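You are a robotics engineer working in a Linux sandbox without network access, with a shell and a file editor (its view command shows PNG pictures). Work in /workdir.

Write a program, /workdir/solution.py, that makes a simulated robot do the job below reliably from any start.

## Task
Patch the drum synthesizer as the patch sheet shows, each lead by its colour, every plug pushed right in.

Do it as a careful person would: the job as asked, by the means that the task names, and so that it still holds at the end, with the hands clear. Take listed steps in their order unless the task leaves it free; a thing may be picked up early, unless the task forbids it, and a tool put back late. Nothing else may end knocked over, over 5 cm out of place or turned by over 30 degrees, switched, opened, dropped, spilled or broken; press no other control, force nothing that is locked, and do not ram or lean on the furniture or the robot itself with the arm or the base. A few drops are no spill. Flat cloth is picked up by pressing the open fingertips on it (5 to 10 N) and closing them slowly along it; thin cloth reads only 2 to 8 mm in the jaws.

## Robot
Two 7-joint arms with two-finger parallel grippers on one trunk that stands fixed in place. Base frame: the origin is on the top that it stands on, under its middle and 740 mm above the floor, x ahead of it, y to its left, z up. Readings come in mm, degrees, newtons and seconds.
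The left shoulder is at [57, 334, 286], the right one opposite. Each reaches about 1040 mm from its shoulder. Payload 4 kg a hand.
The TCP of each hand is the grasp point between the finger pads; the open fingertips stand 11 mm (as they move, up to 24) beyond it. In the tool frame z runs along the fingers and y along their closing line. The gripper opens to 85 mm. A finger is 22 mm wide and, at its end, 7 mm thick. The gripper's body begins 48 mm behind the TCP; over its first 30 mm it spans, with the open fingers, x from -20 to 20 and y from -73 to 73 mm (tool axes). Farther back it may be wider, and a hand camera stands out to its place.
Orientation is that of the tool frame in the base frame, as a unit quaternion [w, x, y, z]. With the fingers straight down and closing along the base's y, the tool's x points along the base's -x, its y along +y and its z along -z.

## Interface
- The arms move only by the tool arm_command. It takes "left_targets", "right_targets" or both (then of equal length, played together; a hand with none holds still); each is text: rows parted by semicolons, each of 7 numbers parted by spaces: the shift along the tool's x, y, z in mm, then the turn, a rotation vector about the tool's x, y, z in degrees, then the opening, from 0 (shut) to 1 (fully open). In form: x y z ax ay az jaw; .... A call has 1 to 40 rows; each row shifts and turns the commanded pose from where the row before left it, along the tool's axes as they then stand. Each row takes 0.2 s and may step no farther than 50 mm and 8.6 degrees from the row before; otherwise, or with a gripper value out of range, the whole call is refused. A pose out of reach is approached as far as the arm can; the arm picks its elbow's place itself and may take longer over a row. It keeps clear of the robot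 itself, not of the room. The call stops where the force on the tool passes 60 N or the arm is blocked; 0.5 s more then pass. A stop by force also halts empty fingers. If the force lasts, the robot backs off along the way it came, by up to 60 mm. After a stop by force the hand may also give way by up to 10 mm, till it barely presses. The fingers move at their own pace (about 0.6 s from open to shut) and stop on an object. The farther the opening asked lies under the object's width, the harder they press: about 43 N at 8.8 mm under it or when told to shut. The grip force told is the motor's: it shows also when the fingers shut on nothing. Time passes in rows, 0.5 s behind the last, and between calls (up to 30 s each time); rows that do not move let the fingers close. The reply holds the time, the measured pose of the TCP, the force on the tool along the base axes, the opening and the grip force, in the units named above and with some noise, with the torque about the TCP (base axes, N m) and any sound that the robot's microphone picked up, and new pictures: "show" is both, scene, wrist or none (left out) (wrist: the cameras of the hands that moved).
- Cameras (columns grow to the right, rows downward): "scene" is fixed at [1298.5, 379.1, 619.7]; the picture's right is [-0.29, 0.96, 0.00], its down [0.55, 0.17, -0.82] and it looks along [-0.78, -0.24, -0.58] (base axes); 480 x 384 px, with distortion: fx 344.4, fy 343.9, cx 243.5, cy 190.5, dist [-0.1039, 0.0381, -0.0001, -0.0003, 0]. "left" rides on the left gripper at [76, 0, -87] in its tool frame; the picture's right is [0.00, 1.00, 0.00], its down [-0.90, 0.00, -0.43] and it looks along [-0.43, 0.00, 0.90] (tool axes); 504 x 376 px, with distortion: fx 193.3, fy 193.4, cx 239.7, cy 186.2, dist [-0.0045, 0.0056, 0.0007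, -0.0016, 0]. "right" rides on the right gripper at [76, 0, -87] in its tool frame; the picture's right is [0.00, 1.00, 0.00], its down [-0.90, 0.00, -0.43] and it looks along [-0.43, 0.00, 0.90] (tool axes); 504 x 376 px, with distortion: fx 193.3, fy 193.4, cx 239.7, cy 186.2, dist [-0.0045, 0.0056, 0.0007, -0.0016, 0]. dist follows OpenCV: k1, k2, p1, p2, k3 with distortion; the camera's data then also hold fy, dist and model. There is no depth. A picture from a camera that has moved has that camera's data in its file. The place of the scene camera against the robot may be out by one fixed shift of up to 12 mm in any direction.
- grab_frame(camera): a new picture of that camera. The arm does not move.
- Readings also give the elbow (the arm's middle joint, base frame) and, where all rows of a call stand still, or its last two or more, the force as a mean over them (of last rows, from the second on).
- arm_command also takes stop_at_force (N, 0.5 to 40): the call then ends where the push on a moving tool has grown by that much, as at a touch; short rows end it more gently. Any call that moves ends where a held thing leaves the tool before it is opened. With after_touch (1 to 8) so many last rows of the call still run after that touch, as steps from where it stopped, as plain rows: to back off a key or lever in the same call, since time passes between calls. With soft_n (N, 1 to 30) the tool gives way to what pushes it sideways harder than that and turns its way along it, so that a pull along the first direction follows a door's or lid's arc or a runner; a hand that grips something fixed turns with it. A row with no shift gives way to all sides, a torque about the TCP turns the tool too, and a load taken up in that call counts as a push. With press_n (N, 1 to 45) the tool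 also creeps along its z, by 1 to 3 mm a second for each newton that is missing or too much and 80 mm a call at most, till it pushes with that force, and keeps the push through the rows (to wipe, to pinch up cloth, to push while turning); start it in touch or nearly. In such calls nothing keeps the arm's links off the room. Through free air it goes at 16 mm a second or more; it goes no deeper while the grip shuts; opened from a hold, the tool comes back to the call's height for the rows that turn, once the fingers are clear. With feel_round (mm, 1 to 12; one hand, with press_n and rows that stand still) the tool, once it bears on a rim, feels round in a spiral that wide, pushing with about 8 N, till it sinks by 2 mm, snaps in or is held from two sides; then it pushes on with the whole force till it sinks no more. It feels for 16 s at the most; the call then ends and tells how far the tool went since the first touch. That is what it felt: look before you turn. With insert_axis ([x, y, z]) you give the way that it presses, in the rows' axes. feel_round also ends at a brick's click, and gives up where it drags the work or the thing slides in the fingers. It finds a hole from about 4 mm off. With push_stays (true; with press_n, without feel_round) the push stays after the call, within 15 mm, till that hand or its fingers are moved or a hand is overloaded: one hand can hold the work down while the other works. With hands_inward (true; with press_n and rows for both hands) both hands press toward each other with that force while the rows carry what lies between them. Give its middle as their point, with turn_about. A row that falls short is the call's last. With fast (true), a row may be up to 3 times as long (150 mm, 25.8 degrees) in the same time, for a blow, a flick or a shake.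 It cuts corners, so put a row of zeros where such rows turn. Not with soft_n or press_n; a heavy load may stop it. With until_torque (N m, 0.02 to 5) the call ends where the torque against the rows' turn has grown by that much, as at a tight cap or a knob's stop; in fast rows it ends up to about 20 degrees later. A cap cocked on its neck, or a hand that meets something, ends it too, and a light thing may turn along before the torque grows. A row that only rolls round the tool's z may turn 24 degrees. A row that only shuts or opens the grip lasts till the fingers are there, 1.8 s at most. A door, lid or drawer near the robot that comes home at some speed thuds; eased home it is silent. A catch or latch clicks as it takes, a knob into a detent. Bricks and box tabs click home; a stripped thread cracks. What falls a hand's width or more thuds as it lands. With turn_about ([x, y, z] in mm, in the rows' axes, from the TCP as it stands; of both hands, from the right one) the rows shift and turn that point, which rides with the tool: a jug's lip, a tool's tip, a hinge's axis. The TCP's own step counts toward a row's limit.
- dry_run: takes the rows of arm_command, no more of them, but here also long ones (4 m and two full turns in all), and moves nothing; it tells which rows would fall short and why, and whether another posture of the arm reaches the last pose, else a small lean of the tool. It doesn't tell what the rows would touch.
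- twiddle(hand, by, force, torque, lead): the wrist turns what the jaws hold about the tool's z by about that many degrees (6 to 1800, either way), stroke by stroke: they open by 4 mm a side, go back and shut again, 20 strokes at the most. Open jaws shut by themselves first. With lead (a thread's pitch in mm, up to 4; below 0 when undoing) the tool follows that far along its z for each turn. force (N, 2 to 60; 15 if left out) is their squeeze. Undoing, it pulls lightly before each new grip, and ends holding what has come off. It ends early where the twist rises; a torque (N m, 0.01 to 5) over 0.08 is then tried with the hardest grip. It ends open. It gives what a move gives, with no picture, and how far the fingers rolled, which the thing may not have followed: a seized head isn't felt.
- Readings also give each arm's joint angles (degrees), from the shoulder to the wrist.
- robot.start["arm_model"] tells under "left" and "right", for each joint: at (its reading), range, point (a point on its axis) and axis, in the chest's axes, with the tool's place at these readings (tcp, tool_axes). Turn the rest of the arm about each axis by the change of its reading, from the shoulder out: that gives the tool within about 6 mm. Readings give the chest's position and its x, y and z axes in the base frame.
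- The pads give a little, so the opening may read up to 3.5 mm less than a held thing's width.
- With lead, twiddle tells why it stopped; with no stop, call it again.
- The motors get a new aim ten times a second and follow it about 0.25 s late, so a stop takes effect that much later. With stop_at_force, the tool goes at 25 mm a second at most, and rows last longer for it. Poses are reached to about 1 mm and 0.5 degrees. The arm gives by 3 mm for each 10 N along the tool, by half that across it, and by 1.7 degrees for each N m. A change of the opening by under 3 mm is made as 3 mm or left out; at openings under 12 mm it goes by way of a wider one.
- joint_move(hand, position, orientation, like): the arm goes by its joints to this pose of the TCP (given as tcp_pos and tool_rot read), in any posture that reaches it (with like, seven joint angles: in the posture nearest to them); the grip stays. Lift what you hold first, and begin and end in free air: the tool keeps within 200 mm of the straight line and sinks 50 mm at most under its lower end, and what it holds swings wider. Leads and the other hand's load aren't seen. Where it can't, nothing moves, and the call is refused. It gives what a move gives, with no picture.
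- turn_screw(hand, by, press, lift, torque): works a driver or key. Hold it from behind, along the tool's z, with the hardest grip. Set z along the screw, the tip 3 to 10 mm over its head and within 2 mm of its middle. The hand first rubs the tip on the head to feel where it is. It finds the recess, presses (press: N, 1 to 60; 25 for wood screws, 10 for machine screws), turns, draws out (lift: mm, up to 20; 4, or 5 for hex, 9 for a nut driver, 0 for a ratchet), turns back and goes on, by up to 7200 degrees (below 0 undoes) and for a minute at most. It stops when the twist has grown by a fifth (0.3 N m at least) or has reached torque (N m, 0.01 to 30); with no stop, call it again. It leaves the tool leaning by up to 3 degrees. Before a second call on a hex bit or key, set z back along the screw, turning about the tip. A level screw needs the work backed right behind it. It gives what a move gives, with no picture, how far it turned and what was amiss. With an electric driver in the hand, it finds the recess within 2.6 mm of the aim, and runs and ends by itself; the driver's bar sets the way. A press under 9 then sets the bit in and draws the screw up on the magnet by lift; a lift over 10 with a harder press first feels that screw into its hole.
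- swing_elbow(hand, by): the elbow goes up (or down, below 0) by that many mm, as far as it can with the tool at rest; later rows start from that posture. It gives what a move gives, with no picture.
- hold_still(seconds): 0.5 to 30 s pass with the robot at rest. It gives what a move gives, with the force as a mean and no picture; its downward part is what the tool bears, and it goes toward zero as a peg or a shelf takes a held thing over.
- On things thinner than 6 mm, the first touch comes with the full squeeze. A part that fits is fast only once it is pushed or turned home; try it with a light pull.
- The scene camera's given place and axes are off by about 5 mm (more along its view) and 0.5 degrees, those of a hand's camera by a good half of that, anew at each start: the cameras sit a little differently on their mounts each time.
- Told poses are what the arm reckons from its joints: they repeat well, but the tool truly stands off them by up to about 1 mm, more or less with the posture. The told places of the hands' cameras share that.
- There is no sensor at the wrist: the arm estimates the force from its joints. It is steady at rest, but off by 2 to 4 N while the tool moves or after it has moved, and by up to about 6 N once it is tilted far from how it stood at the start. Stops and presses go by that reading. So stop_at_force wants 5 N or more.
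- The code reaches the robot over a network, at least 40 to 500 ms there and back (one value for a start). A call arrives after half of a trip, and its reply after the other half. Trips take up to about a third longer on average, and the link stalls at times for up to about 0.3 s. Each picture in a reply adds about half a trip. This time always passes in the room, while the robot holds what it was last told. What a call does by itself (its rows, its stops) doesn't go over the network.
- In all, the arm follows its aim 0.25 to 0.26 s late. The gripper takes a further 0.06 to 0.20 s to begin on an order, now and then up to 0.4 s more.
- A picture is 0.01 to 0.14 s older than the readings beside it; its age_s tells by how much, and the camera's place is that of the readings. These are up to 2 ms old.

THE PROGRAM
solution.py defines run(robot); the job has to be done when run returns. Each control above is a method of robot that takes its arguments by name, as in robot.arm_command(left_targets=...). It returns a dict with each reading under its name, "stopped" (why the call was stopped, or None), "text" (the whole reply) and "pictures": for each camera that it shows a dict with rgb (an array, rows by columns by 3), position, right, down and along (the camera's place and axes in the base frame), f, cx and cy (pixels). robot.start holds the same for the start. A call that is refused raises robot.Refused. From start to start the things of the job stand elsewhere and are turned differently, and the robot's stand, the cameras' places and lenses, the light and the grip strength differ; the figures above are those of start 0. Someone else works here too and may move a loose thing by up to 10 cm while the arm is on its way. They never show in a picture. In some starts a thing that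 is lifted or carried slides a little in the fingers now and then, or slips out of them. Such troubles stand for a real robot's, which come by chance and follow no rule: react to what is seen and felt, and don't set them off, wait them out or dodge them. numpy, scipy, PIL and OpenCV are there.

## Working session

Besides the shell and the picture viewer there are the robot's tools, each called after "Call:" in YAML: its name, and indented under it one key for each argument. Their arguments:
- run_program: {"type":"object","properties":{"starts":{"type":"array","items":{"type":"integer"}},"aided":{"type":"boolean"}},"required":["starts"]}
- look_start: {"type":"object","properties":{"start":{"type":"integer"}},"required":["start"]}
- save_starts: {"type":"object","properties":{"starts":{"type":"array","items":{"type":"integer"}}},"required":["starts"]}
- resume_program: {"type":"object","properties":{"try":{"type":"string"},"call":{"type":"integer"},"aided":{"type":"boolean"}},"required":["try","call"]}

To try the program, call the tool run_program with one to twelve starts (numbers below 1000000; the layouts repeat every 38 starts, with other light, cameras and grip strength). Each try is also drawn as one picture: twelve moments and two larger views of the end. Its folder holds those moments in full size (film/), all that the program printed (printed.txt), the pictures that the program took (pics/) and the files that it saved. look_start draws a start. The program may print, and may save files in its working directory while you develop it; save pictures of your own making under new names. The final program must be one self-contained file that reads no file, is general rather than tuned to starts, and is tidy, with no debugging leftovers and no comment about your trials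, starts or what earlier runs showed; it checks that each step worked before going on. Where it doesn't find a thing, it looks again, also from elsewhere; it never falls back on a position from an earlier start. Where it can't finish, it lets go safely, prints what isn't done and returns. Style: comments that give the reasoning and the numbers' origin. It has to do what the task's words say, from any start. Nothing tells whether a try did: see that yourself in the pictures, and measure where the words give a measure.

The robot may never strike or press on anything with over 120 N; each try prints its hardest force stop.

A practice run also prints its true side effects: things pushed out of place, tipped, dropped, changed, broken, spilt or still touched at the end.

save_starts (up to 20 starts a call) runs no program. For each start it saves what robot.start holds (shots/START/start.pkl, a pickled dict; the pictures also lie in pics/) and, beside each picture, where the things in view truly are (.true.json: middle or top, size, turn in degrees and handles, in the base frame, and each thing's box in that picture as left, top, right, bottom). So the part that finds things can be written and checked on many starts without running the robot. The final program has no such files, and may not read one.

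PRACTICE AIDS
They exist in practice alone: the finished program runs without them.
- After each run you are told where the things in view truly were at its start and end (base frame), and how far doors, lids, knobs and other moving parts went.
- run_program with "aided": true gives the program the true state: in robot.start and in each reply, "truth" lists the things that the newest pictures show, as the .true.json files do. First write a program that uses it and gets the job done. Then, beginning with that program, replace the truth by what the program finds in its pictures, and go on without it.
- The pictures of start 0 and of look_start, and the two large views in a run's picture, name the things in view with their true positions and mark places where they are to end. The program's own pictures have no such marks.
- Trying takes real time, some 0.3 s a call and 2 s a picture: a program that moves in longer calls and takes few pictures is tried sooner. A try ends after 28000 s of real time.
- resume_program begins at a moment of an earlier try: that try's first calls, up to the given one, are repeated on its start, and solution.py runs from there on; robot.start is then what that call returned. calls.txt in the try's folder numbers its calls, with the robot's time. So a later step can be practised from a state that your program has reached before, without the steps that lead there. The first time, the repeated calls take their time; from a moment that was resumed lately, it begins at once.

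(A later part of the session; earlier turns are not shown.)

```bash
cd /workdir; sed -n 331,640p src/60_job.py
```

```text
    def take(self, colour, plug, grasp, path):
        """Goes over a plug, looks again in case it was moved, and takes it up; gives the bite."""
        hand, room = self.hand, self.room
        self.come_down(path)
        seen, evidence = fit_plug([hand.picture()], colour, plug, level_frame(plug), (3, 3, 0.1, 5, 0.1))
        note('take', colour, self.panel.local(seen.middle), seen.axis * 100, seen.middle - plug.middle, evidence.sum(1))
        if not convincing(evidence[0], 0.8):
            raise Trouble('the plug is no longer where it was')
        room.lying[colour] = [seen if other is plug else other for other in room.lying[colour]]
        grasp = grasp.deepest(seen, room.ground)
        pose = grasp.pose(seen)
        if room.gap(pose.to_base(hand_points(round(grasp.opening))), seen, 2 * RADIUS) < -3:
            raise Trouble('there is no room for the hand')
        hand.opening = grasp.opening
        self.move(pose.moved(UP * 45), pose.moved(UP * 24), step=20)
        hand.feel(pose, step=5)
        grasp = grasp._replace(bite=grasp.bite - (hand.p - pose.p)[2])
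        if grasp.bite < 1:
            raise Trouble('the hand did not get down')
        hand.set_fingers(0)
        note('  grip', hand.width, hand.reading('finger_force'), grasp.bite, hand.p - pose.p, hand.force)
        self.holding = colour, grasp
        room.lying[colour] = []
        self.check_grip()
        self.move(hand.pose.moved(UP * 70), step=25)
        self.check_grip()
        return grasp.bite

    def gripping(self):
        """Beside a thin part the fingers may have caught the barrel's end, which will do."""
        return HANDLES[self.holding[1].handle][1] - 2.5 < self.hand.width < 2 * RADIUS + 2.5

    def check_grip(self):
        if not self.gripping():
            self.whereabouts[self.holding[0]] = self.hand.p
            self.let_go()
            raise Trouble('the plug is not in the fingers')

    def let_go(self):
        self.hand.set_fingers(max(self.hand.width + 6, RELEASE_OPENING))
        self.holding = None

    def free_spots(self, colour):
        """Places to lay a plug of a lead, nearest first, where none was tried before."""
        room, anchors, spots = self.room, self.room.anchors(colour), []
        for u, v in itertools.product((-150, -175, -200, -230, -260, 310, 340, 375), range(-60, 160, 30)):
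            place = self.panel.place(u, v)
            # A seated lead draws its plug back and turns it, unless it points away already.
            axis = unit((place - anchors[0]) * (1, 1, 0)) if anchors else self.panel.front
            spot = Plug(np.r_[place[:2], room.ground(place) + RADIUS], axis)
            if (all(np.linalg.norm(spot.tail - anchor) < CORD - 70 for anchor in anchors)
                    and room.gap(np.linspace(spot.tip, spot.tail, 8)) > 20):
                spots.append(spot)
        return sorted(spots, key=lambda spot: np.linalg.norm((spot.middle - self.hand.p)[:2])
                      + 150 * self.tries_at(spot.middle))

    def lay_down(self):
        """Lays the held plug where it can be taken the right way, even if it slides back a little."""
        (colour, grasp), hand = self.holding, self.hand
        spots = self.free_spots(colour)
        for (spare, lean), spot in itertools.product(((25, 53), (10, 48), (0, 44), (0, 0)), spots):
            recoiled = spot._replace(middle=spot.middle - spare * spot.axis)
            level = next(self.fitting([grasp._replace(skew=0)], spot, 0), None)
            if level and any(self.fitting([Grasp(lean)], recoiled, 0)):
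                pose = level.pose(spot)
                if path := self.route(pose.moved(UP * 25), max(hand.p[2], 90)):
                    note('  lay', self.panel.local(spot.middle), wrap(yaw_of(spot.axis) - self.front), spare)
                    self.come_down(path)
                    hand.feel(pose, step=5)
                    self.let_go()
                    self.whereabouts[colour] = spot.middle
                    return self.move(hand.pose.moved(UP * 60), step=20)
        raise Trouble('there is no free place to lay the plug')

    # ----- plugging in -----

    def carry(self, jack, held, yaws):
        """Brings the held plug upright over its jack; gives the turn of the hand."""
        hand, place = self.hand, self.panel.jack(jack)
        anchors, snags = self.room.anchors(self.holding[0]), 0
        for yaw in yaws:
            goal = hand.unwound(upright(held, place + UP * HOVER, yaw))
            # Passing the lead's seated plug on the wrong side would wind the cord round the hand.
            ways = [[]]
            for anchor, sign in itertools.product(anchors, (1, -1)):
                aside = anchor + unit(np.cross(UP, goal.p - hand.p)) * sign * 70
                ways.append([Pose(aside, *np.mean([hand.pose[1:], goal[1:]], 0))])
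            ways.sort(key=lambda via: sum(winding([hand.pose, *via, goal], anchor) > 200 for anchor in anchors))
            for height in (CARRY_Z, CARRY_Z + 60, CARRY_Z + 120):
                path = self.route(goal, height, ways[0])
                if snags > 4 or not (path and hand.reaches(*path, upright(held, place - UP * 40, yaw))):
                    break
                note('  carry', jack, yaw - hand.outward(place), height, len(ways[0]), [round(winding([hand.pose, *path], a)) for a in anchors])
                try:
                    self.move(*path, step=30)
                    return yaw
                except Snag:
                    snags += 1
                    self.check_grip()
                    hand.feel(hand.pose.moved(unit((path[0].p - hand.p) * (1, 1, 0) + UP) * 30))
        raise Trouble('there is no way to the jack')

    def aim(self, jack, held, yaw):
        """Sees the jack and the held plug from two heights; gives the plug in the tool frame.

        Both are seen by the same camera, so that its errors cancel.
        """
        hand, (colour, grasp) = self.hand, self.holding
        views, found = [], False
        for height in (HOVER, HOVER / 2):
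            if views:
                self.move(upright(held, self.panel.jack(jack) + UP * height, yaw), step=15)
            self.check_grip()
            view = hand.picture()
            found |= self.follow_panel(view, jack)
            views.append(view.in_tool(hand.p, hand.R))
            held = fit_held(views, colour, grasp.held())
            note('  held', colour, held.middle - grasp.held().middle, held.tip - grasp.held().tip, upright(held, UP, 0).pitch - grasp.lean + 90)
            entered = upright(held, self.panel.jack(jack) - UP * DETENT, yaw)
            if self.room.gap(entered.to_base(hand_points(2 * RADIUS)), nudge=2 * RADIUS) < -2 or not hand.reaches(entered):
                raise Trouble('the plug has turned too far in the fingers')
        if not found:
            raise Snag('the jacks are hidden')
        return held

    def enter(self, jack, held, yaw, shift):
        """Feels the pin into the jack; gives how deep it went, or None if it missed."""
        hand, place = self.hand, self.panel.jack(jack)
        pose = upright(held, place + UP * 3 + heading(yaw) * shift, yaw)
        self.move(pose.moved(UP * 12), step=15)
        hand.feel(pose, step=5)
        self.check_grip()
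        for push in (ENTRY_PUSH, 1.5 * ENTRY_PUSH):
            why = hand.call([STILL] * 2, press_n=push, feel_round=4, insert_axis=(-UP @ hand.R).tolist())
            miss = held.in_base(hand.p, hand.R).tip - place
            depth = -miss[2]
            note('  entry', jack, pose.pitch, miss, turn_between(pose.R, hand.R), hand.force, hand.width, hand.heard, (why or '')[30:70])
            # A pin in the jack stops at the spring or snaps past it. Where the plug folds up in
            # the fingers instead, the hand sinks farther, and in silence.
            if not self.gripping() or DETENT - 3 < depth < (PIN + 4 if 'snap' in hand.heard else DETENT + 8):
                return min(depth, PIN)
            if not 6 < depth < DETENT:
                break
        return None if hand.feel(pose.moved(UP * HOVER), step=8) else DETENT

    def insert(self, jack):
        colour, grasp = self.holding
        held, source = grasp.held(), self.hand.p
        yaws = self.yaws_for(held, jack, source)
        # The camera is least sure of the pin's place along its own line of sight.
        for shift in (0, 0, 2.5, -2.5):
            yaw = self.carry(jack, held, yaws)
            with contextlib.suppress(Snag):
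                held = self.aim(jack, held, yaw)
                if (depth := self.enter(jack, held, yaw, shift)) is not None:
                    self.let_go()
                    self.room.seated[jack] = colour
                    return self.push_home(jack, yaw, PIN - depth)
            yaws = sorted(self.yaws_for(held, jack, source), key=lambda other: abs(other - yaw) < 20)
        raise Trouble('the pin does not find the jack')

    # ----- pushing home -----

    def astride(self, jack, yaw, height, shift=0.0, pitch=0.0):
        """The pose with a fingertip on each side of a jack, so high over the panel."""
        place = self.panel.jack(jack) + UP * height + heading(yaw) * shift
        return Pose.placing((0, 0, fingertip(PRESS_OPENING)), place, yaw, pitch)

    def bear(self, force):
        """Changes the downward push to this force, and eases any that acts sideways."""
        hand = self.hand
        shift = (hand.force - UP * force) * GIVE
        hand.call([np.r_[shift @ hand.R / 3, 0, 0, 0]] * 3 + [STILL] * 2)

    def press(self, over, proud):
        """Presses on the barrel's shoulder; gives how far the plug then stands proud, or None if it was not felt."""
        hand = self.hand

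        def height():
            return hand.p[2] - over(BARREL).p[2]

        for spare in (5, 10, 16):
            hand.feel(over(BARREL + proud + spare))
            hand.set_fingers(PRESS_OPENING)
            if hand.width < PRESS_OPENING + 2:
                break
            hand.set_fingers(RELEASE_OPENING)
        else:
            return proud
        hand.feel(over(BARREL - 7), step=2.5, patience=0)
        touched = height()
        # Shut on the relief, the fingertips cannot be wedged off the narrow shoulder.
        hand.set_fingers(0)
        width = hand.width
        if touched < -5 and width < PIN_RADIUS:
            note('  nothing there', touched, width)
            hand.set_fingers(RELEASE_OPENING)
            return None
        hand.call([STILL] * 7, press_n=HOME_PUSH)
        note('  press', touched, width, height(), hand.width, (hand.p - over(0).p)[:2], hand.force, hand.heard)
        for _ in range(3):
            if height() > 2.5 * PROUD:
                self.bear(HARDEST_PUSH)
                note('  boost', height(), hand.width, hand.force, hand.heard, hand.readings['stopped'])
        self.bear(3)
        proud = height()
        note('  eased', proud, hand.width, hand.force)
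        hand.set_fingers(RELEASE_OPENING)
        return proud if proud > -5 else None

    def comb(self, over, sign):
        """Sweeps the fingers along the panel past a plug, to push out a cord that lies under it."""
        hand = self.hand
        hand.feel(over(BARREL + 10), over(BARREL + 10, -20 * sign))
        hand.feel(over(-3, -20 * sign), step=5)
        height = max(hand.p[2] - over(0).p[2], 0) + 1.5
        hand.go(over(height, -20 * sign))
        got = hand.feel(over(height, 14 * sign), step=3)
        note('  comb', sign, height, got, hand.force)
        hand.feel(over(height), over(BARREL + 10))

    def push_home(self, jack, yaw, proud):
        """Presses an entered plug right in, combing in four directions if it stays proud."""
        hand, misses = self.hand, 0
        across = yaw + 90 * np.sign(wrap(hand.outward(self.panel.jack(jack)) - yaw))
        for turned, sign in ((yaw, 0), (yaw, -1), (yaw, 1), (across, 1), (across, -1), (yaw, -1), (yaw, 1)):
            # The press itself gives by 17 mm; a far jack is reached with a slight lean.
            leans = (functools.partial(self.astride, jack, turned, pitch=pitch) for pitch in (0, -6, 6, -12, 12))
            over = next((over for over in leans if hand.reaches(over(BARREL + 30), over(0, -20), over(0, 20))), None)
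            if over is None:
                continue
            if sign and PROUD <= proud < 3 * PROUD:
                self.comb(over, sign)
            felt = self.press(over, proud)
            misses, proud = (misses + 1, 0) if felt is None else (0, felt)
            if misses == 2:
                del self.room.seated[jack]
                self.whereabouts[self.colour_of(jack)] = self.panel.middle
                raise Trouble('the plug is not in its jack')
            if not misses and proud < PROUD:
                self.home.add(jack)
                break
        hand.feel(self.astride(jack, yaw, BARREL + 15))
        self.withdraw()

    # ----- the whole -----

    def colour_of(self, jack):
        return next(colour for colour, jacks in self.patch.items() if jack in jacks)

    def plug_one(self, colour):
        """Brings one plug of a lead a step nearer to its jack."""
        # The nearer plug goes first, to the nearer jack, so that the other is dragged least.
        plugs = sorted(self.find(colour), key=lambda plug: np.linalg.norm(plug.middle - self.panel.middle))
        jack = min(self.open_jacks(colour), key=lambda jack: np.linalg.norm(self.panel.jack(jack) - plugs[0].middle))
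        plug, direct, grasp, path = self.plan(plugs, jack)
        if self.take(colour, plug, grasp, path) > 4 and direct:
            self.insert(jack)
        else:
            self.lay_down()

    def recover(self):
        """Leaves the hand empty and clear of everything."""
        if self.holding:
            try:
                self.check_grip()
                self.lay_down()
            except Trouble as trouble:
                note('  recover', trouble)
                self.let_go()
        with contextlib.suppress(Trouble):
            self.withdraw()

    def next_colour(self):
        """A lead that is begun is finished first. Those on the board come before those on the table."""
        def order(colour):
            u = self.panel.local(self.whereabouts.get(colour, self.panel.place(1000, 0)))[0]
            return self.setbacks[colour] // 5, len(self.open_jacks(colour)), u > 0, abs(u)

        todo = [colour for colour in self.patch if self.open_jacks(colour) and self.setbacks[colour] < 10]
        return min(todo, key=order, default=None)

    def prepare(self):
        self.survey()
        self.take_stock()

    def work(self):
        while colour := self.next_colour():
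            before = len(self.room.seated)
            try:
                self.plug_one(colour)
            except Trouble as trouble:
                note('TROUBLE', colour, trouble)
                self.recover()
            if len(self.room.seated) > before:
                self.tried.clear()
            else:
                self.setbacks[colour] += 1
        self.recover()
        for place, yaw, pitch in (((84, 40, 400), 0, 20), ((-60, 60, 380), -90, -15), ((84, -60, 380), 0, 45)):
            self.look_from((self.panel.place(*place), self.front + yaw, pitch))


def run(robot):
    job = Job(robot)
    job.prepare()
    job.work()
    print(len(job.room.seated), 'seated', len(job.home), 'home')
```

```bash
cd /workdir; cat src/40_leads.py
```

```text
# ---------------------------------------------------------------------------
# The leads. A plug is a chrome pin, a coloured barrel and a black strain
# relief; sizes and colours were measured in calibrated, balanced pictures.
# ---------------------------------------------------------------------------

PIN, BARREL, RELIEF = 30.0, 28.0, 10.0
PIN_RADIUS, RADIUS, RELIEF_RADIUS = 3.1, 7.0, 4.4
LEAD_COLOURS = {'red': (195, 62, 52), 'blue': (50, 80, 150), 'yellow': (240, 195, 45),
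                'green': (55, 125, 55), 'purple': (110, 55, 150), 'white': (235, 228, 212)}
WOOD, DARK_WOOD, BOARD_COLOUR = (180, 135, 80), (90, 50, 30), (120, 97, 78)


class Plug(namedtuple('Plug', 'middle axis')):
    """The middle of the barrel and the direction of the pin."""

    @property
    def tip(self):
        return self.middle + self.axis * (BARREL / 2 + PIN)

    @property
    def tail(self):
        return self.middle - self.axis * (BARREL / 2 + RELIEF)

    def in_tool(self, p, R):
        return Plug((self.middle - p) @ R, self.axis @ R)

    def in_base(self, p, R):
        return Plug(p + R @ self.middle, R @ self.axis)

    @property
    def lowest(self):
        """The height of the lowest point: of the tip, or of a rim of the barrel."""
        rise = self.axis[..., 2]
        rim = -BARREL / 2 * np.abs(rise) - RADIUS * np.sqrt(1 - rise ** 2)
        return self.middle[..., 2] + np.minimum(rim, (BARREL / 2 + PIN - PIN_RADIUS) * rise - PIN_RADIUS)

    def distance(self, points):
        end = self.axis * (BARREL / 2 - RADIUS / 2)
        return np.minimum(segment_distance(points, self.middle - end, self.middle + end) - RADIUS,
                          segment_distance(points, self.tail, self.tip) - PIN_RADIUS)


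def hue(rgb):
    """Two log colour ratios, which shade hardly changes."""
    return tints(np.asarray(rgb, np.float32))[..., 1:] / np.float32((2, 3))


def ramp(value, none, full):
    return np.clip((value - none) / (full - none), 0, 1)


def colourness(rgb, colour):
    """From 0 to 1, how much nearer each pixel is to a lead's colour than to any other."""
    rivals = [value for name, value in LEAD_COLOURS.items() if name != colour] + [WOOD, DARK_WOOD]
    if colour != 'white':
        rivals += [BOARD_COLOUR, *MODULE_COLOURS]
    hues = hue(rgb)
    own, *others = [np.linalg.norm(hues - hue(value), axis=-1) for value in [LEAD_COLOURS[colour]] + rivals]
    share = ramp(np.min(others, 0) - own, -0.3, 0.3)
    return share * ramp(rgb.mean(-1), 90, 160) if colour == 'white' else share


def darkness(rgb):
    return ramp(rgb.max(-1), 120, 60)


def read_patch(view, sheet):
    """The two jacks of each colour, from the dots on the sheet's drawing."""
    span = np.arange(-7.0, 7.5)
    disc = np.hypot(*np.meshgrid(span, span)) <= 7
    rgb = view.rgb * white_balance([view], sheet)
    patch = {}
    for jack in JACKS:
        grid = sheet.grid(span + jack[0] * JACK_PITCH[0], span + jack[1] * JACK_PITCH[1])
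        if view.sample(view.seen, grid).min() < 0.5:
            raise Trouble('a part of the sheet is hidden')
        # Another lead's line may cross a dot, but covers less than half of it.
        dot = view.sample(rgb, grid)
        share, colour = max((colourness(dot, colour)[disc].mean(), colour) for colour in LEAD_COLOURS)
        if share > (0.7 if colour == 'white' else 0.4):
            patch.setdefault(colour, []).append(jack)
    if not patch or any(len(jacks) != 2 for jacks in patch.values()):
        raise Trouble('the dots on the sheet do not pair up')
    return patch


def plug_layers(view, colour):
    """A picture prepared for Outlines: its log colours, how much a pixel or one
    beside it has the colour, how dark it is, and whether it is seen."""
    own = cv2.dilate(colourness(view.rgb, colour), np.ones((3, 3)))
    return np.dstack([np.log(view.rgb + 25), view.seen]), np.dstack([own, darkness(view.rgb), view.seen])


class Outlines:
    """Many poses of a plug, and how well one picture bears each of them out."""

    def __init__(self, view, layers, plugs):
        self.view, self.layers, self.plugs = view, layers, plugs
        sight = plugs.middle - view.position
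        self.pixel = np.linalg.norm(sight, axis=1)[:, None, None] / view.lens['f']
        self.sight = unit(sight)[:, None]
        self.side = unit(np.cross(plugs.axis[:, None], self.sight))
        self.ahead = np.cross(self.sight, self.side)        # along the axis as the picture shows it
        self.near = np.cross(plugs.axis[:, None], self.side)

    def at(self, along, across=0.0):
        along, across = (a.ravel()[:, None] for a in np.broadcast_arrays(along, across))
        return self.plugs.middle[:, None] + along * self.plugs.axis[:, None] + across * self.side

    def arc(self, toward, degrees, count):
        angles = np.radians(np.linspace(-degrees, degrees, count))[:, None]
        return np.sin(angles) * self.side + np.cos(angles) * toward

    def contrast(self, points, outward):
        """How much the picture changes across an outline, and whether it is seen there."""
        inner, outer = (self.view.sample(self.layers[0], points + outward * self.pixel * k) for k in (-0.9, 0.9))
        step = inner[..., :3] - outer[..., :3]
        # A change of colour tells more than one of brightness, which shadows make too.
        return np.linalg.norm(step - 0.6 * step.mean(-1, keepdims=True), axis=-1), inner[..., 3] * outer[..., 3]

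    def relief(self):
        return self.view.sample(self.layers[1], self.at(-BARREL / 2 - np.linspace(4, RELIEF - 2, 3), [[-1], [1]]))

    def lying(self):
        """The features of a loose plug: its outline, its barrel's colour and its dark relief.
        Each counts above 0 where it is there, below 0 where it is not, and 0 where it is hidden."""
        def edge(points, outward, coloured):
            step, seen = self.contrast(points, outward)
            weight = 0.25 + 0.75 * self.view.sample(self.layers[1], points)[..., 0] if coloured else 1.0
            return np.mean((weight * step / (step + 0.18) - 0.25) * seen, 1)

        half, features = BARREL / 2, []
        facing = np.sum(self.plugs.axis[:, None] * self.sight, 2, keepdims=True)
        for sign, neck in ((-1, RELIEF_RADIUS), (1, PIN_RADIUS)):
            # On an end that faces the camera, the colour goes on to the pin or relief.
            rim = self.arc(self.near, 45, 5) * np.where(sign * facing < 0, neck, RADIUS)
            features += [
                edge(self.at(np.linspace(2 - half, half - 2, 9), sign * RADIUS), sign * self.side, True),
                edge(self.at(sign * half) + rim, sign * self.ahead, True),
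                edge(self.at(half + np.linspace(3, PIN - 4, 9), sign * PIN_RADIUS), sign * self.side, False)]
        fill = self.view.sample(self.layers[1], self.at(np.linspace(3 - half, half - 3, 6), [[-3.5], [3.5]]))
        relief = self.relief()
        return np.array(features + [np.mean((fill[..., 0] - 0.6) * fill[..., 2], 1),
                                    np.mean((relief[..., 1] - 0.6) * relief[..., 2], 1)])

    def held(self):
        """The score of a plug in the fingers. Their shade spoils its colour, so only edges count;
        the barrel's rims and the pin's round end tell how far it has slid and turned."""
        def edge(points, outward):
            step, _ = self.contrast(points, outward)
            return np.mean(step / (step + 0.25), 1)

        half, tip = BARREL / 2, self.arc(self.ahead, 50, 7)
        score = self.relief()[..., 1].mean(1) + edge(self.at(half + PIN - PIN_RADIUS) + tip * PIN_RADIUS, tip)
        for along, degrees, radius in ((half, 60, RADIUS), (-half, 45, RADIUS), (-half, 40, RELIEF_RADIUS)):
            score += edge(self.at(along) + self.arc(self.near, degrees, 7) * radius, self.ahead)
        for sign in (-1, 1):
            score += 0.5 * edge(self.at(np.linspace(2 - half, half - 2, 9), sign * RADIUS), self.side)
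            score += edge(self.at(half + np.linspace(8, PIN - 4, 9), sign * PIN_RADIUS), self.side)
        return score


def best_near(guess, frame, spread, score, count):
    """The plug near a guess that scores best, as a batch of one.

    frame holds three directions: along the guess, and two across it. spread
    tells how far the guess may be off along them (mm), and how far it may point
    off toward the last two (degrees). Ever narrower clouds of poses are tried,
    each drawn round the best of the one before. score is given their offsets
    too, in units of the spread.
    """
    def plugs(x):
        return Plug(guess.middle + x[:, :3] @ frame, unit(guess.axis + np.radians(x[:, 3:]) @ frame[1:]))

    random = np.random.default_rng(0)
    mean, cover = np.zeros(5), np.diag(np.square(spread))
    for share in (1, 2.5, 4, 5, 5, 7, 7, 7, 7):
        x = random.multivariate_normal(mean, cover, int(count / share))
        best = x[np.argsort(score(plugs(x), x / spread))[-30:]]
        mean, cover = best.mean(0), 1.3 * np.cov(best.T) + 0.1 * cover
    return plugs(mean[None])


def fit_plug(views, colour, guess, frame, spread, ground=None):
    """The loose plug near a guess that the views bear out best, and the evidence in each.
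    Where the height of the ground is given, a plug that rests on it is preferred."""
    layers = [plug_layers(view, colour) for view in views]

    def evidence(plugs):
        return np.array([Outlines(view, layer, plugs).lying() for view, layer in zip(views, layers)])

    def score(plugs, offsets):
        over = 0 if ground is None else plugs.lowest - ground
        return (evidence(plugs).sum((0, 1)) - 0.02 * np.sum(offsets ** 2, 1)
                - np.maximum(-0.15 * over, 0.04 * np.minimum(over, 8)))

    best = best_near(guess, frame, spread, score, 1500)
    return Plug(best.middle[0], best.axis[0]), evidence(best)[..., 0]


def fit_held(views, colour, guess):
    """The plug in the fingers, from views in the tool frame.

    Flat pads let it slide and turn between them, but hardly across them. It
    mostly sits as it was taken, yet a pull on its cord can turn it far.
    """
    layers = [plug_layers(view, colour) for view in views]
    closing = np.array([0.0, 1.0, 0.0])

    def score(plugs, offsets):
        return (np.mean([Outlines(view, layer, plugs).held() for view, layer in zip(views, layers)], 0)
                - 0.1 * np.sum(np.log1p(offsets ** 2 * (0.6, 0.6, 0.6, 0.6, 1.5)), 1))

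    frame = np.array([guess.axis, closing, np.cross(guess.axis, closing)])
    best = best_near(guess, frame, (4, 1.1, 2.7, 2, 11), score, 5000)
    return Plug(best.middle[0], best.axis[0])


def convincing(evidence, least=1.3):
    """A plug in clear view scores 2 to 3; a cord, a print or a shadow under 1.2."""
    return evidence.sum() > least and evidence[-2] > 0.1


def level_frame(plug):
    """Along a plug, level across it, and up across it."""
    side = unit(np.cross(UP, plug.axis))
    return np.array([plug.axis, side, np.cross(plug.axis, side)])


def locate_plug(views, colour, guess, ground, sideways):
    """A loose plug from two views, where the guess fits the first one to so many mm.

    A single view hardly shows how near a plug is, or how far its cord lifts its tail.
    """
    sight = unit(guess.middle - views[0].position)
    side = unit(np.cross(sight, guess.axis))
    frame = np.array([np.cross(side, sight), side, sight])
    floor = ground(guess.middle)
    plug, _ = fit_plug(views, colour, guess, frame, (sideways, sideways, 10, 2 * sideways, 15), floor)
    plug, evidence = fit_plug(views, colour, plug, frame, (1.5, 1, 3, 3, 6), floor)
    return plug._replace(middle=plug.middle + UP * max(floor - plug.lowest, 0)), evidence


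def search_plugs(view, colour, ground):
    """The lying plugs of a colour in one picture, best first.

    A filter shaped like a plug is run over a top view, which is laid on the
    heights that ground gives. Its peaks are then put to the test of fit_plug.
    """
    cell = 2.0
    span = np.arange(-150, 151) * cell
    grid = plane_grid(view.position * (1, 1, 0), heading(0), heading(90), span, span)
    grid[..., 2] = ground(grid) + RADIUS
    seen = view.sample(view.seen, grid)
    own = view.sample(colourness(view.rgb, colour), grid) * seen
    dark = view.sample(darkness(view.rgb), grid) * seen
    offsets = plane_grid(np.zeros(3), heading(0), heading(90), *[np.arange(-22, 23) * cell] * 2)

    def area(yaw, first, last, inner, outer):
        along, across = offsets @ heading(yaw), np.abs(offsets @ heading(yaw + 90))
        mask = (along >= first) & (along <= last) & (across >= inner) & (across <= outer)
        return mask.astype(np.float32) / mask.sum()

    yaws, half, scores = np.arange(0, 360, 10), BARREL / 2, []
    for yaw in yaws:
        barrel = area(yaw, 2 - half, half - 2, 0, RADIUS - 1.5)
        flanks = area(yaw, -half, half, RADIUS + 2, RADIUS + 7)
        relief = area(yaw, -half - RELIEF + 1, -half - 2, 0, 2.5)
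        pin = area(yaw, half + 2, half + 20, 0, 2.5)
        cord = area(yaw, -half - RELIEF - 16, -half - RELIEF - 2, 0, 2)
        scores.append(cv2.filter2D(own, -1, barrel - 0.7 * flanks - 0.3 * relief + 0.3 * cord)
                      + cv2.filter2D(dark, -1, 0.5 * relief - 0.25 * pin - 0.25 * flanks))
    score, direction = np.max(scores, 0), yaws[np.argmax(scores, 0)]
    peaks = np.argwhere((score == cv2.dilate(score, np.ones((7, 7)))) & (score > 0.7))
    found = []
    for peak_cell in sorted(map(tuple, peaks), key=lambda at: -score[at])[:6]:
        guess = Plug(grid[peak_cell], heading(direction[peak_cell]))
        plug, evidence = fit_plug([view], colour, guess, level_frame(guess), (2, 2, 1.5, 5, 3))
        if convincing(evidence[0]) and all(np.linalg.norm(plug.middle - other.middle) > 10 for _, other in found):
            found.append((evidence.sum(), plug))
    return [plug for _, plug in sorted(found, key=lambda entry: -entry[0])]
```

```bash
cd /workdir; cat src/20_arm.py src/50_room.py
```

```text
# ---------------------------------------------------------------------------
# The arms
# ---------------------------------------------------------------------------

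FULL_OPENING = 85.0
UPPER_ARM, FOREARM, TOOL_LENGTH = 421.0, 314.0, 310.0       # between the arm model's joints
STILL = np.zeros(6)
TOUCH = 7.0     # N: over the reading's error of 4, under the 10 that drag the synthesizer


class Arm:
    """One arm: its readings, its moves and its camera."""

    def __init__(self, robot, name, readings):
        self.robot, self.name, self.readings = robot, name, readings
        second_joint = robot.start['arm_model'][name]['point'][1]
        self.shoulder = readings['chest position'] + second_joint @ np.array(readings['chest axes'])
        self.opening = min(self.width, FULL_OPENING)
        self.mount = np.zeros(6)
        self.gains = np.ones(3, np.float32)
        self.heard = ''

    def reading(self, what):
        return np.array(self.readings[f'{self.name}_{what}'], float)

    @property
    def p(self):
        return self.reading('tcp_pos')

    @property
    def R(self):
        return Rotation.from_quat(self.reading('tool_rot'), scalar_first=True).as_matrix()

    @property
    def width(self):
        return float(self.reading('gripper_width'))

    @property
    def force(self):
        return self.reading('force')

    def outward(self, place):
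        return yaw_of(place - self.shoulder)

    def unwound(self, pose):
        """The pose with its yaw counted within the last joint's range, whose
        middle lies where the camera is on the side away from the shoulder."""
        outward = self.outward(pose.p)
        return pose._replace(yaw=outward + wrap(pose.yaw - outward))

    @property
    def pose(self):
        R = self.R
        return self.unwound(Pose(self.p, yaw_of(R[:, 1]) + 90, np.degrees(np.arctan2(R[2, 0], -R[2, 2]))))

    def parts(self):
        return [self.p + part @ self.R.T for part in hand_parts(min(self.width, FULL_OPENING))]

    def forearm(self, pose):
        """Points from the wrist to the elbow, with the elbow as high as it can be."""
        wrist = pose.to_base((0, 0, -TOOL_LENGTH))
        span, axis = np.linalg.norm(wrist - self.shoulder), unit(wrist - self.shoulder)
        along = min((UPPER_ARM ** 2 - FOREARM ** 2 + span ** 2) / (2 * span), UPPER_ARM)
        elbow = self.shoulder + along * axis + np.sqrt(UPPER_ARM ** 2 - along ** 2) * unit(UP - axis * axis[2])
        return np.linspace(wrist, elbow, 12)

    def lift_elbow(self):
        """The arm lets its elbow sink when the hand turns; this brings it back up."""
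        lack = self.forearm(self.pose)[-1, 2] - self.reading('elbow')[2]
        if lack > 30:
            with contextlib.suppress(self.robot.Refused):
                self.readings.update(self.robot.swing_elbow(hand=self.name, by=float(lack)))
                note('  elbow', lack, self.forearm(self.pose)[-1, 2] - self.reading('elbow')[2], self.reading('joint angles'))

    def targets(self, rows):
        jaw = self.opening / FULL_OPENING
        return {f'{self.name}_targets': ';'.join(' '.join(f'{v:.3f}' for v in (*row, jaw)) for row in rows)}

    def rows_along(self, poses, step=48.0, swing=8.4):
        """Rows from here through the poses, a little under the interface's limits."""
        p, R, rows = self.p, self.R, []
        for pose in trace([self.pose, *map(self.unwound, poses)], step, swing):
            shift, rotation = pose.p - p, turn_between(R, pose.R)
            n = int(np.linalg.norm(rotation) / (swing + 0.1)) + 1
            for _ in range(n):
                rows.append(np.r_[shift @ R, rotation] / n)
                R = R @ turn(rotation / n)
            p = pose.p
        return rows

    def reaches(self, *poses):
        """Whether the arm could follow this path from where it is."""
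        rows = self.rows_along(poses, step=250.0, swing=25.0)
        return 'fall short' not in self.robot.dry_run(**self.targets(rows[:40]))['text']

    def call(self, rows, **options):
        """Sends rows; tells why the call stopped, if it did."""
        self.heard = ''
        for first in range(0, len(rows), 40):
            self.readings.update(self.robot.arm_command(**self.targets(rows[first:first + 40]), **options))
            lines = self.readings['text'].splitlines()
            self.heard += ' '.join(line for line in lines if line.startswith('heard'))
            why = self.readings['stopped'] or next((line for line in lines if 'out of reach' in line), None)
            if why:
                return why
        return None

    def go(self, *poses, step=48.0, **options):
        """Moves through poses and comes to rest, or raises why it didn't."""
        why = self.call(self.rows_along(poses, step) + [STILL], **options)
        if why:
            raise Trouble(why)

    def feel(self, *poses, step=10.0, patience=3):
        """Moves until something holds the hand back; tells whether it got through.

        The reading's own error can stop it too, but not twice at one place.
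        """
        ahead, stops = trace([self.pose, *map(self.unwound, poses)], step, 4.0), []
        while why := self.call(self.rows_along(ahead) + [STILL], stop_at_force=TOUCH):
            here = self.pose
            note('  stop', why[17:70], here.p, here.yaw, here.pitch, self.force, 'to', ahead[-1].p)
            if len(stops) == patience or any(here.apart(stop) < 18 for stop in stops):
                return False
            stops.append(here)
            ahead = ahead[np.argmin([pose.apart(here) for pose in ahead]) + 1:] or ahead[-1:]
        return True

    def set_fingers(self, opening):
        self.opening = opening
        self.call([STILL])

    def unfold(self, pose):
        """Goes by the joints to a pose, with the elbow up and no joint near its end."""
        outward = self.outward(pose.p)
        like = [-outward, 35, 0, 75, 0, 60, wrap(outward - pose.yaw)]
        try:
            self.readings.update(self.robot.joint_move(
                hand=self.name, position=pose.p.tolist(), like=[float(angle) for angle in like],
                orientation=Rotation.from_matrix(pose.R).as_quat(scalar_first=True).tolist()))
        except self.robot.Refused:
            return False
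        return np.linalg.norm(self.p - pose.p) < 10

    def picture(self):
        reply = self.robot.grab_frame(camera=self.name)
        view = View(self.name, reply['pictures'][self.name], self.gains, self.mount)
        view.hide(self.parts())
        return view


# ---------------------------------------------------------------------------
# What the hand has to keep clear of, and the poses that follow from it
# ---------------------------------------------------------------------------

CASE = ((-40.0, -73.0, 0.0), (208.0, 168.0, PANEL_Z))           # u, v, height
BOARD = ((-373.0, -109.0, -20.0), (225.0, 202.0, BOARD_Z))
KNOBS = ((-12.0, KNOB_V - 12, 0.0), (180.0, KNOB_V + 12, PANEL_Z + 17))
CORD = 390.0                        # its length between the plugs
RELEASE_OPENING = 20.0              # the fingers pass a barrel, a 5 mm cord does not pass between
DEEP_BITE, FLAT_BITE = 9.0, 6.3     # how far the fingers reach past a plug's axis; the ground allows the second


class Room:
    """The synthesizer, the sheet, and the plugs as they were last seen."""

    def __init__(self, panel):
        self.panel = panel
        self.board = panel          # the board stays, should the synthesizer shift on it
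        self.sheet = None
        self.seated = {}            # jack: the colour of the plug that stands in it
        self.lying = {}             # colour: plugs

    def standing(self, jack):
        return Plug(self.panel.jack(jack) + UP * BARREL / 2, -UP)

    def anchors(self, colour):
        """Where a lead's cord leaves its seated plugs."""
        return [self.standing(jack).tail for jack in self.seated if self.seated[jack] == colour]

    def block(self, box):
        return np.array([self.panel.place(*corner) for corner in itertools.product(*zip(*box))])

    def ground(self, points):
        over = [box_distance(frame.local(points) * (1, 1, 0), *box) <= 0
                for frame, box in ((self.panel, CASE), (self.board, BOARD))]
        return np.select(over, [PANEL_Z, BOARD_Z], 0.0)

    def gap(self, points, besides=None, nudge=0.0):
        """The least distance from the points to anything but one plug, less a margin
        for how well its place is known. The fingers may all but touch the ground,
        and may push loose plugs aside by the nudge."""
        if (points[:, 2] < self.ground(points) + 0.2).any():
            return -np.inf
        local = self.panel.local(points)
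        gaps = [box_distance(local, *KNOBS) - 6, np.linalg.norm(points[:, :2], axis=1) - 90]    # the trunk
        if besides is None or self.ground(besides.middle) < PANEL_Z:
            gaps.append(box_distance(local, *CASE) - 4)
        if self.sheet:
            gaps.append(self.sheet.distance(points) - 25)
        low = points[points[:, 2] < PANEL_Z + 60]
        if len(low):
            gaps += [self.standing(jack).distance(low) - 1 for jack in self.seated]
            gaps += [plug.distance(low) - 1 + nudge for plug in itertools.chain(*self.lying.values())
                     if besides is None or np.linalg.norm(plug.middle - besides.middle) > 10]
        return min(gap.min() for gap in gaps)

    def clear(self, poses, opening, besides=None, nudge=0.0):
        return all(self.gap(pose.to_base(hand_points(round(opening))), besides, nudge) > 0 for pose in poses)

    def cord_clearance(self, pose):
        """From the cords, which leave the seated plugs straight up for some 40 mm."""
        points = pose.to_base(hand_points(round(RELEASE_OPENING)))
        tails = [self.standing(jack).tail for jack in self.seated]
        return min([segment_distance(points, tail, tail + UP * 40).min() for tail in tails] + [15.0])

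    def among_loops(self, pose):
        """Whether a finished lead's cord is long enough to pass round a part of the hand."""
        points = pose.to_base(np.vstack(hand_parts(RELEASE_OPENING)))
        loops = [ends for ends in map(self.anchors, set(self.seated.values())) if len(ends) == 2]
        return any(np.linalg.norm(points[:, None] - ends, axis=2).sum(1).min() < CORD for ends in loops)


# The parts that a plug can be held by: their place along it, and their thickness.
HANDLES = {'barrel': (0.0, 2 * RADIUS), 'relief': (-BARREL / 2 - 13, 2 * RELIEF_RADIUS),
           'pin': (BARREL / 2 + 16, 2 * PIN_RADIUS)}


class Grasp(namedtuple('Grasp', 'lean skew flipped handle bite', defaults=(0, False, 'barrel', DEEP_BITE))):
    """A way to take a plug.

    The hand leans back over the cord, so that it need not lie flat when the
    plug is upright; flipped, it leans over the pin. A skew swings the hand away
    from a wall, and the closing pads then turn the plug into line with them.
    """

    @property
    def opening(self):
        return HANDLES[self.handle][1] + 10 + abs(self.skew) / 5

    def pose(self, plug):
        ahead = (-1 if self.flipped else 1) * plug.axis @ turn(UP * self.skew).T
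        up = level_frame(Plug(plug.middle, ahead))[2]
        # The finger's upper corner stays 6 mm short of the barrel's front.
        back = min(2 * HALF_FINGER * np.cos(np.radians(self.lean)) - BARREL / 2 + 6, HALF_FINGER)
        corner = plug.middle + HANDLES[self.handle][0] * plug.axis - back * ahead - self.bite * up
        return Pose.placing((-HALF_FINGER, 0, fingertip(2 * RADIUS)), corner,
                            yaw_of(ahead), self.lean + np.degrees(np.arcsin(ahead[2])))

    def deepest(self, plug, ground):
        """The same grasp with as deep a bite as the ground allows, which keeps the plug from turning."""
        deep = self._replace(bite=DEEP_BITE)
        corners = deep.pose(plug).to_base([(x, y * self.opening, fingertip(2 * RADIUS))
                                           for x in (-HALF_FINGER, HALF_FINGER) for y in (-0.8, 0.8)])
        lack = np.max(ground(corners) + RADIUS - FLAT_BITE - corners[:, 2])
        return deep._replace(bite=DEEP_BITE - max(lack, 0) / level_frame(plug)[2, 2])

    def held(self):
        """The plug in the tool frame, once the fingers have shut."""
        plug = Plug(np.zeros(3), heading(0))
        pose = self._replace(skew=0).pose(plug)
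        return plug.in_tool(pose.p, pose.R)


def upright(held, tip, yaw):
    """The pose that holds a plug pin down, with its tip at a place."""
    return Pose.placing(held.tip, tip, yaw, np.degrees(np.arctan2(held.axis[2], held.axis[0])) - 90)


def winding(path, anchor):
    """How far a held lead's cord, which starts out behind the hand, ends up wound round it."""
    angles = [yaw_of(anchor - pose.p) - pose.yaw - 180 for pose in trace(path)]
    return abs(np.unwrap([wrap(angles[0]), *angles], period=360)[-1])
```

```bash
cd /workdir; cat src/10_core.py; cat dev/rec.py dev/lim.py b.sh
```

```text
"""Patches the drum synthesizer as its patch sheet shows.

The arm nearer to the synthesizer finds the panel, reads the sheet and then takes
one plug after another from where it lies. Over the jack the hand's camera measures
how the plug sits in the fingers. The pin is felt into the jack and let go, and the
fingertips press the plug home from above, which also tells how deep it sits. A cord
that has got under a plug is combed out. The synthesizer stands loose, so wherever
a cord could catch on the hand, the hand moves by feel.
"""
import contextlib
import copy
import functools
import itertools
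from collections import Counter, namedtuple

import cv2
import numpy as np
from scipy.optimize import least_squares, minimize
from scipy.spatial.transform import Rotation

UP = np.array([0.0, 0.0, 1.0])


class Trouble(Exception):
    """A step did not work; the caller may look again and retry."""


class Snag(Trouble):
    """The hand, or the lead in it, was held back on its way."""


# ---------------------------------------------------------------------------
# Geometry. Lengths are in mm and angles in degrees, in the base frame.
# ---------------------------------------------------------------------------

def unit(v):
    return v / np.linalg.norm(v, axis=-1, keepdims=True)


def heading(yaw):
    return np.array([np.cos(np.radians(yaw)), np.sin(np.radians(yaw)), 0.0])


def yaw_of(v):
    return np.degrees(np.arctan2(v[1], v[0]))


def wrap(angle):
    return (angle + 180.0) % 360.0 - 180.0


def turn(rotvec):
    return cv2.Rodrigues(np.radians(np.asarray(rotvec, float)))[0]


def turn_between(first, second):
    """Rotation vector from one attitude to another, in the axes of the first."""
    return np.degrees(Rotation.from_matrix(first.T @ second).as_rotvec())


def box_distance(points, low, high):
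    """Signed distance from a box whose edges run along the points' axes."""
    d = np.maximum(np.subtract(low, points), np.subtract(points, high))
    return np.linalg.norm(np.maximum(d, 0), axis=-1) + np.minimum(d.max(-1), 0)


def segment_distance(points, a, b):
    t = np.clip((points - a) @ (b - a) / ((b - a) @ (b - a)), 0, 1)
    return np.linalg.norm(points - a - t[..., None] * (b - a), axis=-1)


class Pose(namedtuple('Pose', 'p yaw pitch')):
    """A tool pose with a level closing line, which is all that this job needs.

    The hand's camera is on the side that yaw points to. At pitch 0 the fingers
    point down; a positive pitch swings them toward yaw, so the camera is on top.
    """

    @property
    def R(self):
        c, s = np.cos(np.radians(self.pitch)), np.sin(np.radians(self.pitch))
        h = heading(self.yaw)
        return np.column_stack([h * c + UP * s, (h[1], -h[0], 0.0), h * s - UP * c])

    def moved(self, by):
        return self._replace(p=self.p + by)

    def at_height(self, z):
        return self.moved(UP * (z - self.p[2]))

    def apart(self, other):
        """A distance in which a degree counts as much as it moves the camera."""
        return np.linalg.norm([*(self.p - other.p), 2 * (self.yaw - other.yaw), 2 * (self.pitch - other.pitch)])

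    def to_base(self, points):
        return self.p + np.asarray(points, float) @ self.R.T

    @staticmethod
    def placing(tool_point, place, yaw, pitch):
        """The pose that brings a point of the tool to a place."""
        return Pose(place - Pose(np.zeros(3), yaw, pitch).to_base(tool_point), yaw, pitch)


def trace(poses, step=40.0, swing=8.0):
    """Poses along straight legs, without the first, no more than a step apart."""
    out = []
    for a, b in zip(poses, poses[1:]):
        angle = np.hypot(b.yaw - a.yaw, b.pitch - a.pitch)
        n = int(np.ceil(max(np.linalg.norm(b.p - a.p) / step, angle / swing, 1)))
        out += [Pose(*(x + (y - x) * k / n for x, y in zip(a, b))) for k in range(1, n + 1)]
    return out


# ---------------------------------------------------------------------------
# The hand's shape, in the tool frame, for clearances and for what it hides.
# ---------------------------------------------------------------------------

CAMERA = np.array([76.0, 0.0, -87.0])
HALF_FINGER = 11.0


def fingertip(opening):
    """How far the tips stand beyond the TCP: each swings on a link of 57.5 mm."""
    return np.sqrt(57.5 ** 2 - (opening / 2 - 5.5) ** 2) - 33.0


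def hand_parts(opening):
    """The corners of convex parts, measured in pictures of one hand by the other."""
    y, z = opening / 2, fingertip(opening)
    knuckle = np.array([62.0, -87.0]) + np.array([-5.0, 21.0]) * (85 - opening) / 71
    finger = [
        (11, [(y, z), (y + 7, z), (y + 13, z - 9), (y, z - 38), (y + 13, z - 34)]),
        (13, [(y, z - 38), (y + 11, z - 28), (y + 31, z - 47), (y + 2, z - 51)]),
        (11, [(y + 20, z - 52), (y + 31, z - 47), knuckle + (7, 0), knuckle - (10, 10)]),
        (19, [(y + 1, z - 42), (y + 13, z - 42), (21, -80), (6, -80)])]
    parts = [np.array([(sx * half, sy * a, b) for sx in (-1, 1) for a, b in outline])
             for half, outline in finger for sy in (-1, 1)]
    ring = np.array([heading(a) for a in range(0, 360, 45)])
    parts.append(np.array([(sx * a, sy * b, c) for sx in (-1, 1) for sy in (-1, 1)
                           for a, b, c in ((18, 20, -48), (20, 43, -78), (34, 32, -105))]))
    parts.append(np.vstack([ring * 40 + UP * -105, ring * 45 + UP * -200]))
    parts.append(np.vstack([ring * 45 + UP * -200, ring * 48 + UP * -340]))
    parts.append(np.array(list(itertools.product((35, 77), (-47, 47), (-166, -141)))))
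    parts.append(np.array(list(itertools.product((-58, -30), (-15, 15), (-120, -81)))))
    parts.append(np.array([(a, sy * 15, b) for sy in (-1, 1)
                           for a, b in ((88, -80), (62, -92), (74, -118), (100, -106))]))
    return parts


@functools.lru_cache(None)
def hand_points(opening):
    """Points on the parts' edges and diagonals, closer together than a plug is wide."""
    out = []
    for part in hand_parts(opening):
        for a, b in itertools.combinations(part, 2):
            out.append(np.linspace(a, b, int(np.linalg.norm(b - a) / (6 if a[2] > -150 else 30)) + 2))
    points = np.vstack(out)
    cells = np.round(points / np.clip(np.round(-points[:, 2:] / 12), 2, 14)).astype(int)
    return np.vstack([points[np.unique(cells, axis=0, return_index=True)[1]], *hand_parts(opening)])


# ---------------------------------------------------------------------------
# Pictures
# ---------------------------------------------------------------------------

class View:
    """A picture with its camera's place, which calibration may correct."""

    def __init__(self, name, picture, gains=1, mount=np.zeros(6)):
        self.name, self.lens, self.mount = name, picture, mount
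        self.rgb = np.asarray(picture['rgb'], np.float32) * gains
        self.told = (np.array(picture['position'], float),
                     np.array([picture[k] for k in ('right', 'down', 'along')], float))
        self.correct(0)
        self.seen = np.ones(self.rgb.shape[:2], np.float32)

    def correct(self, error):
        """Applies the mount's error and a further one: a shift and a turn in the camera's axes."""
        (position, axes), error = self.told, self.mount + error
        self.position, self.axes = position + error[:3] @ axes, turn(error[3:]).T @ axes

    def in_tool(self, p, R):
        """The view in the frame of the tool that carries the camera."""
        view = copy.copy(self)
        view.told = (self.told[0] - p) @ R, self.told[1] @ R
        view.correct(0)
        return view

    def project(self, points):
        c = (np.asarray(points) - self.position) @ self.axes.T
        depth = np.maximum(c[..., 2], 1e-3)
        # Far outside the picture the lens polynomial would fold back into it.
        x, y = np.clip(c[..., 0] / depth, -2, 2), np.clip(c[..., 1] / depth, -2, 2)
        k1, k2, p1, p2, k3 = self.lens['dist']
        r = x * x + y * y
        gain = 1 + r * (k1 + r * (k2 + r * k3))
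        return np.stack([
            self.lens['cx'] + self.lens['f'] * (x * gain + 2 * p1 * x * y + p2 * (r + 2 * x * x)),
            self.lens['cy'] + self.lens['fy'] * (y * gain + 2 * p2 * x * y + p1 * (r + 2 * y * y))], -1)

    def rays(self, pixels):
        lens = self.lens
        matrix = np.array([[lens['f'], 0, lens['cx']], [0, lens['fy'], lens['cy']], [0, 0, 1]])
        xy = cv2.undistortPoints(np.asarray(pixels, float).reshape(-1, 1, 2), matrix,
                                 np.asarray(lens['dist'], float))[:, 0]
        return unit(np.column_stack([xy, np.ones(len(xy))]) @ self.axes)

    def sample(self, image, points):
        """An image's values at a 2-D array of points in the room; 0 outside it."""
        uv = self.project(points).astype(np.float32)
        return cv2.remap(image, uv[..., 0], uv[..., 1], cv2.INTER_LINEAR)

    def hide(self, parts):
        """Marks the pixels behind convex parts as telling nothing."""
        for part in parts:
            a, b = np.triu_indices(len(part), 1)
            points = np.vstack([part[a] + (part[b] - part[a]) * t for t in np.linspace(0, 1, 6)])
            c = (points - self.position) @ self.axes.T
            points = points[(c[:, 2] > 8) & (np.abs(c[:, :2]).max(1) < 2 * c[:, 2])]
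            if len(points) > 2:
                hull = cv2.convexHull(np.round(self.project(points) * 8).astype(np.int32))
                cv2.fillConvexPoly(self.seen, hull, 0.0, shift=3)


def plane_grid(origin, across, down, us, vs):
    return origin + np.asarray(us)[None, :, None] * across + np.asarray(vs)[:, None, None] * down


import pickle as _pk, time as _tm, traceback as _tb, base64 as _b64, zlib as _zl
_R=[None]
def note(*a):
    def f(x):
        if isinstance(x,(float,np.floating)): return '%.2f'%x
        return str(x).replace('array','').replace('\n',' ').replace('np.float64','')
    r=_R[0];print('#%d %.0fs'%(r.n,r.t) if r else '',*[f(x) for x in a],flush=True)
class _Rec:
    def __init__(s,robot):
        s._r=robot;s.start=robot.start;s.Refused=robot.Refused;s._f=open('log.pkl','wb');s._put('start',{},robot.start);s.n=0;s.t=0;_R[0]=s
    def _put(s,n,k,r): _pk.dump((n,k,r),s._f);s._f.flush()
    def __getattr__(s,n):
        f=getattr(s._r,n)
        def g(**k):
            s.n+=1
            try: r=f(**k)
            except s.Refused as e: s._put(n,k,{'refused':str(e)});raise
            s.t=r.get('time',s.t);s._put(n,k,r);return r
        return g
def _pan(p): return (p.origin.tolist(),float(p.yaw))
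def _dump(j):
    r=j.room
    return dict(panel=_pan(r.panel),board=_pan(r.board),sheet=(r.sheet.origin.tolist(),float(r.sheet.yaw),float(r.sheet.lean)),seated=dict(r.seated),
      lying={c:[(p.middle.tolist(),p.axis.tolist()) for p in P] for c,P in r.lying.items()},tried=[(a.tolist(),b) for a,b in j.tried],
      patch=j.patch,where={c:p.tolist() for c,p in j.whereabouts.items()},setbacks=dict(j.setbacks),home=sorted(j.home),
      arms=[(a.name,a.mount.tolist(),a.gains.tolist(),float(a.opening)) for a in (j.hand,j.idle)])
def _load(j,d):
    r=j.room=Room(Panel(*d['panel']));r.board=Panel(*d['board']);r.sheet=Sheet(*d['sheet']);r.seated=d['seated']
    r.lying={c:[Plug(np.array(a),np.array(b)) for a,b in P] for c,P in d['lying'].items()};j.tried=[(np.array(a),b) for a,b in d.get('tried',[])]
    j.patch=d['patch'];j.whereabouts={c:np.array(p) for c,p in d['where'].items()};j.setbacks.update(d.get('setbacks',{}));j.home=set(d['home'])
    for a,(n,m,g,o) in zip((j.hand,j.idle),d['arms']): a.mount=np.array(m);a.gains=np.array(g,np.float32);a.opening=o
_STATE=None
_plug_one=Job.plug_one
def _po(j,colour):
    open('states.txt','a').write('%d %s %r\n'%(_R[0].n,colour,_dump(j)));note('=== step',colour)
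    return _plug_one(j,colour)
Job.plug_one=_po
_prep=Job.prepare
Job.prepare=lambda j:_load(j,_STATE) if _STATE else _prep(j)
_run=run
def run(robot):
    np.set_printoptions(precision=1,suppress=True,linewidth=250)
    import sys,io
    out=sys.stdout;sys.stdout=open('notes.txt','w')
    t=_tm.time();c=_tm.process_time()
    try: _run(_Rec(robot))
    except Exception: print(_tb.format_exc())
    finally:
        sys.stdout.close();sys.stdout=out;lines=open('notes.txt').read().splitlines()
        print(sum('TROUBLE' in l for l in lines),'troubles;',' / '.join(l for l in lines if not l.startswith('#'))[-400:],'; real %.0f cpu %.0f'%(_tm.time()-t,_tm.process_time()-c))
_nc=Job.next_colour
Job.next_colour=lambda j:_nc(j) if len(j.room.seated)<2 and sum(j.setbacks.values())<2 else None
#!/bin/bash
# b.sh extra-files...: builds solution.py
cd /workdir; cat src/*.py "$@" > solution.py; python -m py_compile solution.py
```

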